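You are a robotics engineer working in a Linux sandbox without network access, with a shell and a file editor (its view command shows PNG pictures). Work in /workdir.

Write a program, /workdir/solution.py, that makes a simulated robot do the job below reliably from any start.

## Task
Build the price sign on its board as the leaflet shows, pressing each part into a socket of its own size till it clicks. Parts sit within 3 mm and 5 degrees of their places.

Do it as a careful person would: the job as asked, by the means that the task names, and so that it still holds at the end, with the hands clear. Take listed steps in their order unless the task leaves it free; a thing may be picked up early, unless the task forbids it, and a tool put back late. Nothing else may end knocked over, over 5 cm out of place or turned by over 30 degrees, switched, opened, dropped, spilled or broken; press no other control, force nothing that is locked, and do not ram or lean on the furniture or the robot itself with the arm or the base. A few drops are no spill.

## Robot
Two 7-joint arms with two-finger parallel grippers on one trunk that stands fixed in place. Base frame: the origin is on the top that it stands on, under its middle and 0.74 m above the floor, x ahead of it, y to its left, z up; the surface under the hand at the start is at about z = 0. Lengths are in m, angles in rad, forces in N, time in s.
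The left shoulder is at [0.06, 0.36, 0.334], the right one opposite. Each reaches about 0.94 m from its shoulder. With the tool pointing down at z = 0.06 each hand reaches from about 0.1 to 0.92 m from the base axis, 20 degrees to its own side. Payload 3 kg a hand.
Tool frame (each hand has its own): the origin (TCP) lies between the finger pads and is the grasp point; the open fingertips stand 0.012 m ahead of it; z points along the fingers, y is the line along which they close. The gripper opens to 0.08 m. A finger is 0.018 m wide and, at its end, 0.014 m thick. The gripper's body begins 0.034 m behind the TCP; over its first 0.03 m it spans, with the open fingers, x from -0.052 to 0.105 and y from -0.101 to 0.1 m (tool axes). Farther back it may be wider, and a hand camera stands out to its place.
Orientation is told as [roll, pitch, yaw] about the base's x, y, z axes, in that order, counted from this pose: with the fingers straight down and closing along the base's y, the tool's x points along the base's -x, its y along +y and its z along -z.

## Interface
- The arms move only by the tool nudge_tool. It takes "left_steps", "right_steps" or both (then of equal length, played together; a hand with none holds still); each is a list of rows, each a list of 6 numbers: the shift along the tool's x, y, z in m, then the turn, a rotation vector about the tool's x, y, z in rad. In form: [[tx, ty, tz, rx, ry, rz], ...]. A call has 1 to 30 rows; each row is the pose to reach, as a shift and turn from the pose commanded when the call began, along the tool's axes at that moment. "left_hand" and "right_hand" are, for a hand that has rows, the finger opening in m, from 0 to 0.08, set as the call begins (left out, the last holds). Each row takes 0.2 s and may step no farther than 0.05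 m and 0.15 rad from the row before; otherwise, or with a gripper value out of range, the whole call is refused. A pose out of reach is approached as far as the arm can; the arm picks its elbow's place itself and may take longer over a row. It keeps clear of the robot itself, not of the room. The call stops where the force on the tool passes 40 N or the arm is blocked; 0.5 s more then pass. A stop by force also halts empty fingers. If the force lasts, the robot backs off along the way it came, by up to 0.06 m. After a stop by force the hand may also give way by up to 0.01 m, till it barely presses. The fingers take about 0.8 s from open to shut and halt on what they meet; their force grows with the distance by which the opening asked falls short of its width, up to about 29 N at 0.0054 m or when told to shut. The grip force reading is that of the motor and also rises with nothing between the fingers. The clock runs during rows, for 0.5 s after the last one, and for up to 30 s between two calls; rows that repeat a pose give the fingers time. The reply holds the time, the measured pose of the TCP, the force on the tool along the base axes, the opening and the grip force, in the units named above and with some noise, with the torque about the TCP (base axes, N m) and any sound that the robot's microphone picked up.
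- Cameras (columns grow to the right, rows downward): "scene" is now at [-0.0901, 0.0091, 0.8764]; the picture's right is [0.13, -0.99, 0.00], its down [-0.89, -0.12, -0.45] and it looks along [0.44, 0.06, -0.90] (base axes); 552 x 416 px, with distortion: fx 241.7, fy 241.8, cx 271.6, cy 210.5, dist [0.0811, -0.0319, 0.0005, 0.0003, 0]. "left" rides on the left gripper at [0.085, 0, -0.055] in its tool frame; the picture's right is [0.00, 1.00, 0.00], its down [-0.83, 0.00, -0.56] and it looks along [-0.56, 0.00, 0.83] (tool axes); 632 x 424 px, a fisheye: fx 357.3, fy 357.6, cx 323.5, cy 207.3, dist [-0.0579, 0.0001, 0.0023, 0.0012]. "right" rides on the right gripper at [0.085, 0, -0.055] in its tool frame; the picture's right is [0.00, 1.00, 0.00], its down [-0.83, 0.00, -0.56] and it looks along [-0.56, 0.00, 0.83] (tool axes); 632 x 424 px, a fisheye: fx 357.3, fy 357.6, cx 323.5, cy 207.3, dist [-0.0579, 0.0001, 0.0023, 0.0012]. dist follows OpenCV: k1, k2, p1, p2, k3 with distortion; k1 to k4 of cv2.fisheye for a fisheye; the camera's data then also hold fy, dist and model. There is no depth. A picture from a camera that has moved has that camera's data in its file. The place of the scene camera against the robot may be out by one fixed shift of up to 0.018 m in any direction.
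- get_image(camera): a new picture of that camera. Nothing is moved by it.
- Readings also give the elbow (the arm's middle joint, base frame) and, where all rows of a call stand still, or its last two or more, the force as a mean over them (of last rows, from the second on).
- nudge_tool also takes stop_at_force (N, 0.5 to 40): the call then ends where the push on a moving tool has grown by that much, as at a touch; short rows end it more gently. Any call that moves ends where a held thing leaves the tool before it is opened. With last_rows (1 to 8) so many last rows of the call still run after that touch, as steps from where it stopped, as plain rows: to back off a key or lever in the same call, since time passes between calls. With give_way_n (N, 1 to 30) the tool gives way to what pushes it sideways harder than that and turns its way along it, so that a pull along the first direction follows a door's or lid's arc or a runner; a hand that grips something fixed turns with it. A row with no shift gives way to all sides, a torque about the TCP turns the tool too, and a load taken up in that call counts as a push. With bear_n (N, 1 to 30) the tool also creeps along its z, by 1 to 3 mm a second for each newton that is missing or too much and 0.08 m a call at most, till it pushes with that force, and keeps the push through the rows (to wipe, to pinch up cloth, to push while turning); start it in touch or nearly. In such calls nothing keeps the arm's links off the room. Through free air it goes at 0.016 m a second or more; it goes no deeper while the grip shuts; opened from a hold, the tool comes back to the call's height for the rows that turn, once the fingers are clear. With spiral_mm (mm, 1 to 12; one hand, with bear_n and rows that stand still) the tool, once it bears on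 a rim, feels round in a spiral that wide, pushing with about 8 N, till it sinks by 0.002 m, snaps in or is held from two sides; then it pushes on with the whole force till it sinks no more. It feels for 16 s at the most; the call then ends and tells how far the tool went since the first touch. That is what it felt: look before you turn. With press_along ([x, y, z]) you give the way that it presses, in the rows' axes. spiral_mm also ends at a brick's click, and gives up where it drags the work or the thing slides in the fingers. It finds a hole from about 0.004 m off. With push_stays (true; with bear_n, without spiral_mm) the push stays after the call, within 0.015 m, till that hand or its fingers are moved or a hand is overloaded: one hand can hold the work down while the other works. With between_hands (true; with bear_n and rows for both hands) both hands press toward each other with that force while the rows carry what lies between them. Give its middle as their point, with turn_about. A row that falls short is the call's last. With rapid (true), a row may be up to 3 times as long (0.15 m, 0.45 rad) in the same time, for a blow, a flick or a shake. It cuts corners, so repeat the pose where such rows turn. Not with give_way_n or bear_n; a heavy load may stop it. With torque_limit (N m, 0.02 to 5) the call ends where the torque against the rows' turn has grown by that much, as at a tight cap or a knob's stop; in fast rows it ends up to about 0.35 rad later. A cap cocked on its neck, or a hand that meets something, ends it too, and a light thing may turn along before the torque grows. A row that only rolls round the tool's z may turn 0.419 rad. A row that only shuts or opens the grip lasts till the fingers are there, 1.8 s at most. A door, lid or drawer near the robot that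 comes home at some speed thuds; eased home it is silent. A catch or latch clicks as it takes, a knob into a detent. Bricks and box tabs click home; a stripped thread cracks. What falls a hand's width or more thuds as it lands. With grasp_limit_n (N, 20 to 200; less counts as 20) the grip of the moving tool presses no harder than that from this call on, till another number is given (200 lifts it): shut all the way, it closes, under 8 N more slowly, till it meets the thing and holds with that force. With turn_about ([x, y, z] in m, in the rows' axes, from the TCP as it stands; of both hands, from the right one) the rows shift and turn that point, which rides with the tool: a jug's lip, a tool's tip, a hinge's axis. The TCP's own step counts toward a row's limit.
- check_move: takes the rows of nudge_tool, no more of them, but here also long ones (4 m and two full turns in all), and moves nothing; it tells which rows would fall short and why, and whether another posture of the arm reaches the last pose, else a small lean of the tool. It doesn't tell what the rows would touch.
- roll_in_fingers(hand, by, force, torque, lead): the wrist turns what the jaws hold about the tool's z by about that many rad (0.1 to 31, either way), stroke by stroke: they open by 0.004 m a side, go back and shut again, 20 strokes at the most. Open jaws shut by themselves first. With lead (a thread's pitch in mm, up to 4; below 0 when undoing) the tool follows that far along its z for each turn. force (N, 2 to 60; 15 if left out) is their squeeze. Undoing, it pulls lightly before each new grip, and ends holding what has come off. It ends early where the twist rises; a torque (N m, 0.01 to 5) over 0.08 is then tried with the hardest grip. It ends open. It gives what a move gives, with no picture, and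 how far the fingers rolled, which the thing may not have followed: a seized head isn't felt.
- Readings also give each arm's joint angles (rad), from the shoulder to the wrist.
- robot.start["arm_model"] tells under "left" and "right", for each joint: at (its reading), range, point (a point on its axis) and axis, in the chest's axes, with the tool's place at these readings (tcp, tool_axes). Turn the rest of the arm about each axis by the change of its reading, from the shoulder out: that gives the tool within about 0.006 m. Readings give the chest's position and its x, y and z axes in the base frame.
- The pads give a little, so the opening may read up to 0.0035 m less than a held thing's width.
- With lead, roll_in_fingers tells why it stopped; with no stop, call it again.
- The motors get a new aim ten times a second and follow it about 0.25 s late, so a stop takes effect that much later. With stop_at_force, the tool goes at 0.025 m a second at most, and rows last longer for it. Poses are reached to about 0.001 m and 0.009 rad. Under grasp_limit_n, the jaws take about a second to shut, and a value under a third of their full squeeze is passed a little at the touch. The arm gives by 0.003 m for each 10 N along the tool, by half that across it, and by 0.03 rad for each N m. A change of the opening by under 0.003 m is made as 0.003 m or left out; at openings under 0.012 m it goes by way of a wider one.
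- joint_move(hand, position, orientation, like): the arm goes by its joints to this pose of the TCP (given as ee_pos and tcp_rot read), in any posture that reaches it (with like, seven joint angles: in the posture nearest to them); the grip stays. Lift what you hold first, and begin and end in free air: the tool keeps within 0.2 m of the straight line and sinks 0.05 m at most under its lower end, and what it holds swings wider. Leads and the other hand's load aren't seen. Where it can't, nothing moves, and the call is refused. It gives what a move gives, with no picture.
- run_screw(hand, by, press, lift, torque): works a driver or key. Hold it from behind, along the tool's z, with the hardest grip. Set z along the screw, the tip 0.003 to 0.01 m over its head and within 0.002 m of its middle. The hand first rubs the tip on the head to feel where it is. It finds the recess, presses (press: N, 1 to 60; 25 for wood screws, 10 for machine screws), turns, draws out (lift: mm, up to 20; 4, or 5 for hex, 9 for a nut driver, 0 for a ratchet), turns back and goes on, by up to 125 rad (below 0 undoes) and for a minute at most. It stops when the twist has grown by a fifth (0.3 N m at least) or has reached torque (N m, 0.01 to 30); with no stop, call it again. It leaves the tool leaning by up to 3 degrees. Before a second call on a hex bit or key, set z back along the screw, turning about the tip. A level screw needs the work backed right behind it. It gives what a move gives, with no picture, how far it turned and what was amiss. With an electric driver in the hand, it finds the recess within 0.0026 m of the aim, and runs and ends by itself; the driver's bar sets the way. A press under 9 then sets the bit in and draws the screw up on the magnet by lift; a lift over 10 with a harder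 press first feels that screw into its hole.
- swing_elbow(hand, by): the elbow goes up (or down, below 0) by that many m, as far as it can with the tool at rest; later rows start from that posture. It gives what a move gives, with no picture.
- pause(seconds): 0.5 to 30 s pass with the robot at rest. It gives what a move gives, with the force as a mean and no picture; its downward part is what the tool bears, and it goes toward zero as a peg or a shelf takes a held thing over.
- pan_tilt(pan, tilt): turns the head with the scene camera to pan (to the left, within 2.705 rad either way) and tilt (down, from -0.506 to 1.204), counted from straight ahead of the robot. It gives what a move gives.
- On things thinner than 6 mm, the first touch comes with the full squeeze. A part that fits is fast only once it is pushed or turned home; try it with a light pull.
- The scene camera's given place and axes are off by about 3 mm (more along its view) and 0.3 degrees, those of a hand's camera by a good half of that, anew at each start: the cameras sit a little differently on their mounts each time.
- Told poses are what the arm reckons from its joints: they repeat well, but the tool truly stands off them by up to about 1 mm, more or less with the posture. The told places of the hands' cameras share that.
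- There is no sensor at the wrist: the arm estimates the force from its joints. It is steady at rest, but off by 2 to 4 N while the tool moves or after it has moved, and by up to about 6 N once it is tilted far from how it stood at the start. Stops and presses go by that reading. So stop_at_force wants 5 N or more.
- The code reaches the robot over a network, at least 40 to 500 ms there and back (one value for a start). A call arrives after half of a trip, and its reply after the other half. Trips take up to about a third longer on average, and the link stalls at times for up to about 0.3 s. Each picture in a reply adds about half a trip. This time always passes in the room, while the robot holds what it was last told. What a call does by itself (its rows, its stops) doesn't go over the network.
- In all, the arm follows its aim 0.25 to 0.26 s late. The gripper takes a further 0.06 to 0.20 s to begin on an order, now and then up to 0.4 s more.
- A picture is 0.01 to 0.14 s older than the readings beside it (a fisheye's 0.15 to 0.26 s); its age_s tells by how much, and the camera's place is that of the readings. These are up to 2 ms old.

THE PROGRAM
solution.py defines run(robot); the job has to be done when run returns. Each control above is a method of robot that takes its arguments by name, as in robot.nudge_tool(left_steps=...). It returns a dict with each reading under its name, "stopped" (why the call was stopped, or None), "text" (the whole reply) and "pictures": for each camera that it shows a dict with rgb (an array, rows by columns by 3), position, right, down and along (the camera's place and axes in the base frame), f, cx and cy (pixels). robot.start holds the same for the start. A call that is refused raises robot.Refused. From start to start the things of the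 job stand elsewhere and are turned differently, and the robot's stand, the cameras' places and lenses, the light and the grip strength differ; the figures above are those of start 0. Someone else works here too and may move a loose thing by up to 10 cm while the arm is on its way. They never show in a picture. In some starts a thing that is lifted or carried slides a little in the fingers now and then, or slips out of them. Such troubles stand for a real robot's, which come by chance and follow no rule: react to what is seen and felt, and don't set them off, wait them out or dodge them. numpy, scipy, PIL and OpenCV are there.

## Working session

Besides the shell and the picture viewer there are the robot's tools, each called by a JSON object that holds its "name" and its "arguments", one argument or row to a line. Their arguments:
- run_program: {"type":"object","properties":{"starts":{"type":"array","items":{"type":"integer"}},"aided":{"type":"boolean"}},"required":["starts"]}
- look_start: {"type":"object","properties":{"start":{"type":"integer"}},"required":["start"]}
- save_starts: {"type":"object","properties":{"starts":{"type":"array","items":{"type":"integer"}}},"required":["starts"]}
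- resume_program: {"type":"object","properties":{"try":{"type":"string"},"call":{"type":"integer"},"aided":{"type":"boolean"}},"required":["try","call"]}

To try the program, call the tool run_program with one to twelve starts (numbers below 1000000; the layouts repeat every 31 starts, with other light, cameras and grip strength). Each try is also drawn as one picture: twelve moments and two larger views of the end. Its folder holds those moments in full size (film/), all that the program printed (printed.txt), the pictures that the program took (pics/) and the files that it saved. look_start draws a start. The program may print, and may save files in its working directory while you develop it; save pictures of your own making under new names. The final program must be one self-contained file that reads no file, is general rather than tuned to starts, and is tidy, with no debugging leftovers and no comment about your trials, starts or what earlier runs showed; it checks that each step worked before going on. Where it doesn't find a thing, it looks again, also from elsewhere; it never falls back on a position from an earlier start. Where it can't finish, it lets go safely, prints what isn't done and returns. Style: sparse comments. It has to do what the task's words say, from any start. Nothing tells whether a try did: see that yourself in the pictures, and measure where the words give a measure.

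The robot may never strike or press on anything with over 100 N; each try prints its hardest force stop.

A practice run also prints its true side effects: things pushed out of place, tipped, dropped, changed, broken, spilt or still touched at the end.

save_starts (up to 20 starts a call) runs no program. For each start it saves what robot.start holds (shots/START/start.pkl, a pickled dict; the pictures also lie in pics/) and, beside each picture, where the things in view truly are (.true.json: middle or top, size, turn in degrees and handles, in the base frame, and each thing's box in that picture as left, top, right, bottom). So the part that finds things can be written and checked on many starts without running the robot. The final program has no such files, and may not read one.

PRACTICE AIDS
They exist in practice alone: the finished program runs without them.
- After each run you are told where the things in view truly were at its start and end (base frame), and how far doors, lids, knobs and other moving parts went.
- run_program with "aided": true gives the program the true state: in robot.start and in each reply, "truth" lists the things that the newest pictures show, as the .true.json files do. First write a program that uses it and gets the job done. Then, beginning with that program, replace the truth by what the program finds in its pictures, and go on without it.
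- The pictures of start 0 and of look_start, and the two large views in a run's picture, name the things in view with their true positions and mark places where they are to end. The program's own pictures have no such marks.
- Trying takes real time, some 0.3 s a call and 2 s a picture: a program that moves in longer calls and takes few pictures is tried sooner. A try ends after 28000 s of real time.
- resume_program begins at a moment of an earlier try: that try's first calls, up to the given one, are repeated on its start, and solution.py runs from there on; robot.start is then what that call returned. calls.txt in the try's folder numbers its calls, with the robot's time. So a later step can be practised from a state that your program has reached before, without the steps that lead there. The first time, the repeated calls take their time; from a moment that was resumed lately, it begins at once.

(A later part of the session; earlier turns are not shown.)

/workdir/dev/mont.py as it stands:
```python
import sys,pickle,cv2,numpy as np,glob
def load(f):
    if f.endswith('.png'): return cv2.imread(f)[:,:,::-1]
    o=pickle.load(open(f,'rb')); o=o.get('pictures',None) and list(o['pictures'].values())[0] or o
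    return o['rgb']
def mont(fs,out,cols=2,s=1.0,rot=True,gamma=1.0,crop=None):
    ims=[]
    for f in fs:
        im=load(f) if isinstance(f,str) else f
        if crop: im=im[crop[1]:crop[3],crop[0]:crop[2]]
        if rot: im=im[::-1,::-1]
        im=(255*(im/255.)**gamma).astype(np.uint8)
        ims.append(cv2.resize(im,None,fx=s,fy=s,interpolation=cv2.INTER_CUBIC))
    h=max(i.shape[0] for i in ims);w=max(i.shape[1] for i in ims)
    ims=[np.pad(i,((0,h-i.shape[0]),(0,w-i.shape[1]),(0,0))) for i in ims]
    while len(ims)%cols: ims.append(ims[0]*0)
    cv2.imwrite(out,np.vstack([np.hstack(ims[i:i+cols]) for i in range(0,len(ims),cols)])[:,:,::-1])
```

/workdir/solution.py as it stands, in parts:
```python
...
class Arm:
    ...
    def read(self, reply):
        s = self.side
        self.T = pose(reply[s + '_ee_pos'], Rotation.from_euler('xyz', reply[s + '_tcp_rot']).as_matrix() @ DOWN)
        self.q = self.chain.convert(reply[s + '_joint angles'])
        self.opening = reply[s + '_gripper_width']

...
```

```bash
cd /workdir && cat dev/build.sh dev/logged.py dev/debug.py dev/common.py dev/fake.py
```

```text
#!/bin/sh
cd /workdir; cat src/*.py "$@" > solution.py


import pickle, time
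np.set_printoptions(precision=2, suppress=True, linewidth=190)
class Logged:
    def __init__(s, robot):
        s.r, s.start, s.Refused, s.n, s.t0, s.log = robot, robot.start, robot.Refused, 0, time.time(), open('log.txt', 'w', buffering=1)
    def __getattr__(s, name):
        def call(**a):
            side = a.get('hand') or a.get('camera') or ('left' if 'left_steps' in a else 'right')
            brief = {k: (f'{len(v)} rows to {np.array(v[-1]) * 1e3}' if k.endswith('steps') else np.round(Chain(side).convert(v), 2).tolist() if k == 'like' else np.round(v, 4).tolist() if k in ('position', 'orientation') else v) for k, v in a.items()}
            try: o = getattr(s.r, name)(**a)
            except s.Refused as e:
                print('REFUSED', name, brief, e, file=s.log); raise
            s.n += 1
            ex = [l for l in o['text'].split('\n') if not l.startswith(('time', 'left_', 'right_', 'chest', 'head', 'left joints', 'right joints', 'taken'))]
            more = '' if 'time' not in o or side == 'scene' else f"t={o['time']:.1f} p={np.array(o[side + '_ee_pos']) * 1e3} q={Chain(side).convert(o[side + '_joint angles'])} F={o[side + '_force']} w={o[side + '_gripper_width']} g={o[side + '_finger_force']}"
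            print(s.n, f'[{time.time() - s.t0:.0f}]', name, brief, '->', more, o['stopped'] or '', *ex, file=s.log)
            return o
        return call


import traceback
_view, _n = Arm.view, [0]
def LOG(*a): print('   #', *a, file=ROBOT.log)
def view(self):
    v = _view(self); tag = sys._getframe(1).f_code.co_name
    pickle.dump(dict(pic=v.pic, T=v.T, tool=self.T, side=self.side, q={a.side: a.q for a in (self, self.other)},
                     tools={a.side: a.T for a in (self, self.other)}, opening={a.side: a.opening for a in (self, self.other)},
                     load={a.side: a.load and (KINDS.index(a.load.kind), a.load.T) for a in (self, self.other)}, board=JOB.bench.board,
                     seated=[(KINDS.index(k), S) for k, S in JOB.bench.seated], leaflet=JOB.bench.leaflet), open(f'v{ROBOT.n:04d}_{tag}.pkl', 'wb'))
    return v
import sys
Arm.view = view
def wrap(owner, name, show):
    f = getattr(owner, name) if not isinstance(owner, dict) else owner[name]
    def g(*a, **k):
        t = time.process_time()
        try: r = f(*a, **k)
        except Trouble as e:
            LOG(name, 'TROUBLE', e.args); raise
        s = show(r, *a, **k)
        if s is not None: LOG(name, f'({time.process_time() - t:.1f}s)', s)
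        return r
    if isinstance(owner, dict): owner[name] = g
    else: setattr(owner, name, g)
def mm(T): return untwist(T) * 1e3
def pp(p): return f'{p.kind.name}/{p.kind.attitude(p.T)} {middle(p) * 1e3} {np.degrees(np.arctan2(p.T[1, 0], p.T[0, 0])):.0f} s={p.score:.2f}'
wrap(Bench, 'note', lambda r, *a, **k: '; '.join(pp(p) for p in r) + f' | loose {len(a[0].loose)} strays {len(a[0].strays)}')
wrap(Bench, 'find_board', lambda r, b, *a: f'{r} {None if b.board is None else mm(b.board)}')
wrap(Bench, 'fit_board', lambda r, b, v, T, *a, **k: None if 'reaches' in k else f'{r.score:.2f} n={r.count} {mm(inv(T) @ r.T)}')
wrap(globals(), 'locate', lambda r, v, kind, T, *a: f'{r.score:.2f} n={r.count} {mm(inv(T) @ r.T)}')
wrap(Job, 'choose', lambda r, *a: f'==== {r.arm.side} cost {r.cost:.2f} {pp(r.part)} spot {None if r.spot is None else mm(r.spot)}')
wrap(Job, 'seating_grips', lambda r, j, arm, kind: f'{arm.side} {[round(float(g.cost), 2) for g in r[::2]]}')
wrap(Job, 'meetings', lambda r, *a: f'{r and r.cost.min()}')
wrap(Job, 'proud', lambda r, *a: f'{r if r is None else round(r * 1e3, 2)}')
wrap(Job, 'push', lambda r, j, arm, *a, **k: f'{r}')
wrap(Job, 'mount', lambda r, *a: 'ok')
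wrap(Job, 'survey', lambda r, j: f'{[(a.calibrated, mm(inv(LENS) @ a.mount)) for a in j.arms]} leaflet {mm(j.bench.leaflet)} ' + str([len([p for p in j.bench.loose if p.kind is k]) for k in KINDS]))
_init = Job.__init__
def init(self, robot):
    global JOB
    JOB = self; _init(self, robot)
Job.__init__ = init
_run = run
def run(robot):
    global ROBOT
    ROBOT = Logged(robot)
    try: _run(ROBOT)
    except Exception:
        traceback.print_exc(file=ROBOT.log); raise
import pickle,sys,glob,json,time
def use(*names):
    exec(compile(''.join(open(f'/workdir/src/{n}.py').read() for n in names),'src','exec'),globals())
import os
use(*sorted(f[:-3] for f in os.listdir('/workdir/src') if f.endswith('.py')))
np.set_printoptions(precision=2,suppress=True,linewidth=170)
def toolpose(o,side): return pose(o[side+'_ee_pos'],Rotation.from_euler('xyz',o[side+'_tcp_rot']).as_matrix()@DOWN)
def snapview(f):
    o=pickle.load(open(f,'rb')); side=list(o['pictures'])[0]; return View(o['pictures'][side]),o,side
def overlay(v,items,s=3,pad=25,gamma=0.6,whole=False):
    pts=[]
    for shape,T,others in items:
        P,n,c=outline(v,shape,T,others); pts.append(v.project(apply(T,P)))
    pts=np.vstack(pts); lo=np.maximum(pts.min(0)-pad,0).astype(int); hi=np.minimum(pts.max(0)+pad,v.size).astype(int)
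    if whole: lo,hi=np.array([0,0]),v.size
    im=(255*(v.rgb[lo[1]:hi[1],lo[0]:hi[0]]/255)**gamma).astype(np.uint8); im=cv2.resize(im,None,fx=s,fy=s,interpolation=cv2.INTER_CUBIC)
    for p in pts: cv2.circle(im,tuple((((p-lo+0.5)*s-0.5)*16).astype(int)),16,(255,255,0),-1,cv2.LINE_AA,4)
    return im
from mont import mont
def draw(v,solids,s=1.5,im=None,col=(255,0,0)):
    if im is None: im=cv2.resize((255*(v.rgb/255)**0.6).astype(np.uint8),None,fx=s,fy=s,interpolation=cv2.INTER_CUBIC)
    for so in solids:
        for a,b,_,_ in so.edges():
            P=np.linspace(a,b,20); ok=(unit(P-v.eye)@v.T[:3,2])>0.3
            if ok.sum()>1: cv2.polylines(im,[((v.project(P[ok])+0.5)*s).astype(np.int32)],False,col,1)
    return im
def loadview(f):
    d=pickle.load(open(f,'rb')); return View(d['pic'],d['T'])
def surveyview(f):
    d=pickle.load(open(f,'rb')); so=[];B=[]
    for side,q in d['q'].items():
        c=Chain(side); own=side==d['side']; T=d['tool'] if own else c.tool(q)
        so+=[s.moved(T) for s in fingers(0.08)+PALM+([] if own else STALK)]; B.append(np.c_[c.balls(q)[0],RADIUS][FRAME<(6 if own else 8)])
    return View(d['pic'],d['T'],so,np.vstack(B))
def truth(n):
    tr=[]
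    for f in glob.glob(f'/workdir/shots/{n%31}/pics/*.true.json'):
        for t in json.load(open(f))['things']:
            if not any(np.allclose(t['centre'],u['centre']) for u in tr): tr.append(t)
    return tr
def heading(T): return np.arctan2(T[1,0],T[0,0])
"""Kinematic stand-in for the robot with perception taken from truth: tests the planning only."""
from common import *
import common
class Refused(Exception): pass
class Fake:
    Refused=Refused
    def __init__(s,start):
        s.ch={a:Chain(a) for a in('left','right')}; s.q={a:s.ch[a].convert(start[a+'_joint angles']) for a in s.ch}; s.w={a:0.08 for a in s.ch}
        s.start={**start,**s.reply()}; s.moves=0; s.eff=0; s.short=0; s.next_width=None
    def reply(s,**k):
        o=dict(stopped=None,**k)
        for a,c in s.ch.items():
            T=c.tool(s.q[a]); o[a+'_ee_pos']=T[:3,3]; o[a+'_tcp_rot']=Rotation.from_matrix(T[:3,:3]@DOWN).as_euler('xyz'); o[a+'_joint angles']=c.convert(s.q[a]); o[a+'_gripper_width']=s.w[a]
        return o
    def joint_move(s,hand,position,orientation,like):
        q=s.ch[hand].convert(like); s.moves+=1; s.eff+=abs(q-s.q[hand]).max(); s.q[hand]=q; return s.reply()
    def nudge_tool(s,**k):
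        a='left' if 'left_steps' in k else 'right'; c=s.ch[a]; T=c.tool(s.q[a])
        for r in k[a+'_steps']:
            assert np.linalg.norm(r[:3])<1
            q=c.follow(s.q[a][None],T@twist(np.array(r)))[0]
            if np.isnan(q).any() or c.margin(q)<0: s.short+=1; break
            s.q[a]=q
        if a+'_hand' in k: s.w[a]=k[a+'_hand'] or s.next_width
        return s.reply(heard='snap' if 'bear_n' in k else None)
def layout(n,rng):
    tr=truth(n); b=[t for t in tr if 'board' in t['name']][0]
    B=pose([*b['centre'][:2],RIM])@spin('z',np.radians(b['yaw'])); parts=[]
    for t in tr:
        for k in KINDS:
            if k.name==t['name']:
                yaw=t['yaw']-(90 if t['size'][1]>t['size'][0] else 0)
                parts.append(Part(k,pose([*t['centre'][:2],0])@spin('z',np.radians(yaw))@k.rests[0 if t['tilt']>45 else 1],0.9))
    return B,parts
def play(n,B,parts,leaflet,verbose=False):
    start=pickle.load(open(f'/workdir/shots/{n}/start.pkl','rb')); robot=Fake(start); job=Job(robot); b=job.bench
    b.board,b.leaflet,b.loose=B,leaflet,list(parts); b.stands=[prism(STAND,'y',(-228,228),'white').moved(leaflet)]
    world=list(parts); notes=[]
    def note(view,centre,radius):
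        seen=[p for p in world if distance(middle(p),centre)<radius]
        for p in seen: b.add(p)
        return seen
    b.note=note; job.check_board=lambda *a:b.board; job.check_load=lambda *a:None; job.proud=lambda *a:0.0; job.search=lambda *a:None; job.examine=lambda *a:None
    for arm in job.arms:
        arm.view=lambda:None
        def grasp(width,arm=arm):
            robot.next_width=width; ok=Arm.grasp(arm,width)
            world[:]=[p for p in world if np.linalg.norm(middle(p)-arm.T[:3,3])>0.035]; return ok
        arm.grasp=grasp
    common.locate=lambda v,k,T,*a:Fit(T,1,100,0)
    sd=job.set_down
    def set_down(arm,spots):
        k=arm.load.kind; n0=len(b.loose); sd(arm,spots); world.append(b.loose[-1] if b.loose[-1].score==0.4 else [p for p in b.loose if p.score==0.4 and not any(p is w for w in world)][0]); notes.append('D')
    job.set_down=set_down
    ch=job.choose; costs=[]
    def choose(*a):
        p=ch(*a); costs.append(p.cost)
        if verbose: print('  ',p.arm.side,round(p.cost,2),p.part.kind.name,middle(p.part),None if p.spot is None else p.spot[:3,3])
        return p
    job.choose=choose
    common.print=lambda *a:notes.append(a[-1])
    t=time.time()
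    for arm in job.arms: arm.rise(0.38-arm.T[2,3])
    for k in KINDS:
        for S in k.sockets[sum(p.kind is k for p in parts):]: b.seat(k,S)
        job.build(k)
    del common.print
    left=[(p.kind.name,middle(p)[:2].round(3).tolist(),round(np.degrees(heading(p.T)))) for p in world]
    from collections import Counter
    print(n,len(parts),'board',B[:2,3],round(np.degrees(heading(B))),f'{time.time()-t:.0f}s moves {robot.moves} eff {robot.eff:.0f} short {robot.short} maxcost {max(costs,default=0):.1f}',dict(Counter(notes)),'LEFT' if left else '',left or '',flush=True)
if __name__=='__main__':
    for n in map(int,sys.argv[1:]):
        B,parts=layout(n,None); y=np.array([middle(p)[1] for p in parts])
        red=[middle(p) for p in parts]
        cy=np.clip(B[1,3],-9,9) if n not in (12,22,17,25,13) else {12:.603,22:.234,17:0,25:.077,13:.03}[n]
        # slide the leaflet so that no part lies under it
        ys=[c for c in cy+np.array([0]+[s*k*0.01 for k in range(1,30) for s in (1,-1)]) if all(p[0]<0.525 or abs(p[1]-c)>0.255 for p in red)]
        play(n,B,parts,pose([0.538,ys[0],0]),len(sys.argv)==2)
```

```bash
cd /workdir && python3 - <<'E'
import re
s=open('dev/logged.py').read()
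s=s.replace("            s.n += 1\n","            s.n += 1\n            if o.get('truth') is not None: s.truth = o['truth']\n")
s=s.replace("        s.r, s.start, s.Refused,","        s.truth = None\n        s.r, s.start, s.Refused,")
s=s.replace("'taken'))]","'taken', 'truth'))]")
open('dev/logged.py','w').write(s)
s=open('dev/debug.py').read()
s=s.replace("dict(pic=v.pic, T=v.T,","dict(truth=ROBOT.truth, pic=v.pic, T=v.T,")
open('dev/debug.py','w').write(s)
E
dev/build.sh dev/logged.py dev/debug.py && python3 -c "import ast;ast.parse(open('solution.py').read())" && cat runs/016_start4/calls.txt | head -5; ls runs/016_start4
```

```text
1 1.2 s nudge_tool
2 2.3 s nudge_tool
3 5.0 s joint_move
4 6.2 s joint_move
5 6.3 s get_image
calls.txt
film
film.png
log.txt
pics
printed.txt
solution.py
```

{"name": "run_program", "arguments": {
  "starts": [4,28,6],
  "aided": true
}}

```text
start 4: the program ran to its end; ended at 933 s after 596 calls; force stops 3, the hardest at 40 N; side effects: none; picture: runs/017_start4/film.png
truly, at the start (base frame, m): sign board middle [0.295, 0.003, 0.012], turned -90.0 degrees; short red bar middle [0.288, 0.215, 0.007], turned -7.0 degrees; short red bar middle [0.148, 0.127, 0.007], turned 62.0 degrees; short red bar middle [0.459, -0.017, 0.007], turned 72.0 degrees; long red bar middle [0.366, 0.215, 0.007], turned -137.0 degrees; long red bar middle [0.068, 0.171, 0.007], turned -58.0 degrees; long red bar middle [0.447, 0.322, 0.007], turned -17.0 degrees; long red bar middle [0.497, 0.09, 0.007], turned 161.0 degrees; short green bar middle [0.293, -0.192, 0.006], turned -24.0 degrees; short green bar middle [0.464, -0.398, 0.006], turned 98.0 degrees; short green bar middle [0.266, -0.374, 0.006], turned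 5.0 degrees; long green bar middle [0.09, -0.065, 0.006], turned -32.0 degrees; long green bar middle [0.439, -0.305, 0.006], turned -17.0 degrees; long green bar middle [0.437, -0.214, 0.006], turned -122.0 degrees; long green bar middle [0.457, -0.136, 0.006], turned 54.0 degrees; yellow dot middle [0.267, 0.338, 0.007], turned -28.0 degrees
truly, at the end (base frame, m): sign board middle [0.291, 0.003, 0.012], turned -91.0 degrees; short red bar middle [0.278, 0.069, 0.027], turned 90.0 degrees; short red bar middle [0.21, 0.07, 0.027], turned -91.0 degrees; short red bar middle [0.346, 0.068, 0.027], turned 90.0 degrees; long red bar middle [0.244, 0.042, 0.027], turned 89.0 degrees; long red bar middle [0.244, 0.096, 0.027], turned 89.0 degrees; long red bar middle [0.312, 0.096, 0.027], turned 89.0 degrees; long red bar middle [0.312, 0.042, 0.027], turned -91.0 degrees; short green bar middle [0.315, -0.039, 0.027], turned 89.0 degrees; short green bar middle [0.207, -0.038, 0.027], turned 90.0 degrees; short green bar middle [0.261, -0.039, 0.027], turned 89.0 degrees; long green bar middle [0.234, -0.06, 0.027], turned 89.0 degrees; long green bar middle [0.288, -0.061, 0.027], turned -91.0 degrees; long green bar middle [0.235, -0.016, 0.027], turned -91.0 degrees; long green bar middle [0.289, -0.017, 0.027], turned -91.0 degrees; yellow dot middle [0.209, 0.012, 0.027], turned -1.0 degrees
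Trying again: the fingers missed the short green bar
Trying again: no hand gets at the visor
Trying again: no hand gets at the visor
Trying again: no hand gets at the visor
Trying again: no hand gets at the visor
Trying again: no hand gets at the visor
Trying again: no hand gets at the visor
Trying again: no hand gets at the visor
Trying again: no hand gets at the visor
Not done: 1 x visor

start 28: the program ran to its end; ended at 1353 s after 770 calls; force stops 2, the hardest at 40 N; side effects: none; picture: runs/017_start28/film.png
truly, at the start (base frame, m): sign board middle [0.325, 0.2, 0.012], turned -90.0 degrees; short red bar middle [0.314, 0.583, 0.007], turned -31.0 degrees; short red bar middle [0.343, 0.382, 0.007], turned -23.0 degrees; short red bar middle [0.472, 0.518, 0.007], turned -75.0 degrees; long red bar middle [0.441, 0.401, 0.007], turned -143.0 degrees; long red bar middle [0.241, 0.477, 0.007], turned -1.0 degrees; long red bar middle [0.235, 0.569, 0.007], turned 109.0 degrees; short green bar middle [0.41, -0.067, 0.006], turned -5.0 degrees; short green bar middle [0.274, -0.054, 0.006], turned 58.0 degrees; short green bar middle [0.468, 0.002, 0.006], turned 89.0 degrees; long green bar middle [0.48, 0.302, 0.006], turned 172.0 degrees; long green bar middle [0.416, -0.173, 0.006], turned -106.0 degrees; long green bar middle [0.337, 0.0, 0.006], turned -144.0 degrees; long green bar middle [0.193, 0.214, 0.006], turned -162.0 degrees; yellow dot middle [0.457, 0.465, 0.007], turned -131.0 degrees; blue driver middle [0.178, -0.043, 0.01], turned -171.0 degrees
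truly, at the end (base frame, m): sign board middle [0.323, 0.198, 0.012], turned -90.0 degrees; short red bar middle [0.377, 0.264, 0.027], turned -90.0 degrees; short red bar middle [0.241, 0.265, 0.027], turned 90.0 degrees; short red bar middle [0.309, 0.265, 0.027], turned -90.0 degrees; long red bar middle [0.343, 0.237, 0.027], turned -91.0 degrees; long red bar middle [0.343, 0.291, 0.027], turned 90.0 degrees; long red bar middle [0.275, 0.292, 0.027], turned 90.0 degrees; long red bar middle [0.275, 0.238, 0.027], turned -90.0 degrees; short green bar middle [0.294, 0.157, 0.027], turned 90.0 degrees; short green bar middle [0.24, 0.157, 0.027], turned 90.0 degrees; short green bar middle [0.348, 0.156, 0.027], turned 90.0 degrees; long green bar middle [0.266, 0.135, 0.027], turned 90.0 degrees; long green bar middle [0.32, 0.179, 0.027], turned -90.0 degrees; long green bar middle [0.32, 0.135, 0.027], turned 90.0 degrees; long green bar middle [0.193, 0.214, 0.006], turned -162.0 degrees; yellow dot middle [0.241, 0.207, 0.027], turned 180.0 degrees
Trying again: the long red bar is not where it was
Trying again: the left arm found no way
Trying again: the left arm found no way
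Trying again: the left arm found no way
Trying again: the left arm found no way
Trying again: the left arm found no way
Trying again: the left arm found no way
Trying again: the long green bar lies otherwise than it seemed
Trying again: the right arm found no way
Trying again: the blue driver lies otherwise than it seemed
Trying again: the blue driver lies otherwise than it seemed
Trying again: the blue driver is not where it was
Trying again: the blue driver is not where it was
Trying again: the visor did not go into its socket
Trying again: the visor did not go into its socket
Trying again: the visor is not where it was
Trying again: no hand gets at the visor
Trying again: no hand gets at the visor
Trying again: no hand gets at the visor
Trying again: no hand gets at the visor
Trying again: no hand gets at the visor
Trying again: no hand gets at the visor
Trying again: no hand gets at the visor
Trying again: no hand gets at the visor
Not done: 1 x long green bar, 1 x visor

start 6: the program ran to its end; ended at 1246 s after 698 calls; force stops 12, the hardest at 48 N; side effects: none; picture: runs/017_start6/film.png
truly, at the start (base frame, m): sign board middle [0.331, 0.024, 0.012], turned -91.0 degrees; short red bar middle [0.167, 0.174, 0.007], turned -141.0 degrees; short red bar middle [0.383, 0.212, 0.007], turned 154.0 degrees; short red bar middle [0.484, -0.081, 0.007], turned 58.0 degrees; long red bar middle [0.307, 0.354, 0.007], turned 152.0 degrees; long red bar middle [0.451, 0.2, 0.007], turned 14.0 degrees; long red bar middle [0.553, 0.296, 0.007], turned 159.0 degrees; long red bar middle [0.411, 0.318, 0.007], turned 46.0 degrees; short green bar middle [0.153, -0.133, 0.006], turned -67.0 degrees; short green bar middle [0.317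, -0.194, 0.006], turned -7.0 degrees; short green bar middle [0.174, 0.054, 0.006], turned -118.0 degrees; long green bar middle [0.361, -0.325, 0.006], turned 83.0 degrees; long green bar middle [0.432, -0.388, 0.006], turned -101.0 degrees; long green bar middle [0.119, -0.06, 0.006], turned -76.0 degrees; long green bar middle [0.435, -0.289, 0.006], turned -10.0 degrees; yellow dot middle [0.18, 0.294, 0.007], turned 79.0 degrees
truly, at the end (base frame, m): sign board middle [0.328, 0.023, 0.012], turned -91.0 degrees; short red bar middle [0.246, 0.09, 0.027], turned 90.0 degrees; short red bar middle [0.314, 0.089, 0.027], turned 90.0 degrees; short red bar middle [0.382, 0.089, 0.027], turned 89.0 degrees; long red bar middle [0.281, 0.117, 0.027], turned -90.0 degrees; long red bar middle [0.28, 0.063, 0.027], turned 89.0 degrees; long red bar middle [0.348, 0.062, 0.027], turned 90.0 degrees; long red bar middle [0.349, 0.116, 0.027], turned 89.0 degrees; short green bar middle [0.298, -0.019, 0.027], turned 89.0 degrees; short green bar middle [0.244, -0.018, 0.027], turned 89.0 degrees; short green bar middle [0.352, -0.019, 0.027], turned 89.0 degrees; long green bar middle [0.326, 0.003, 0.027], turned -91.0 degrees; long green bar middle [0.325, -0.041, 0.027], turned -91.0 degrees; long green bar middle [0.272, 0.004, 0.027], turned 90.0 degrees; long green bar middle [0.271, -0.04, 0.027], turned -90.0 degrees; yellow dot middle [0.246, 0.032, 0.027], turned -1.0 degrees
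Trying again: the fingers missed the long green bar
Trying again: the right arm found no way
Trying again: the long green bar lies otherwise than it seemed
Trying again: no hand gets at the yellow dot
Trying again: no hand gets at the yellow dot
Trying again: no hand gets at the yellow dot
Trying again: no hand gets at the yellow dot
Trying again: no hand gets at the yellow dot
Trying again: no hand gets at the visor
Trying again: no hand gets at the visor
Trying again: no hand gets at the visor
Trying again: no hand gets at the visor
Trying again: no hand gets at the visor
Trying again: no hand gets at the visor
Trying again: no hand gets at the visor
Trying again: no hand gets at the visor
Not done: 1 x visor
```

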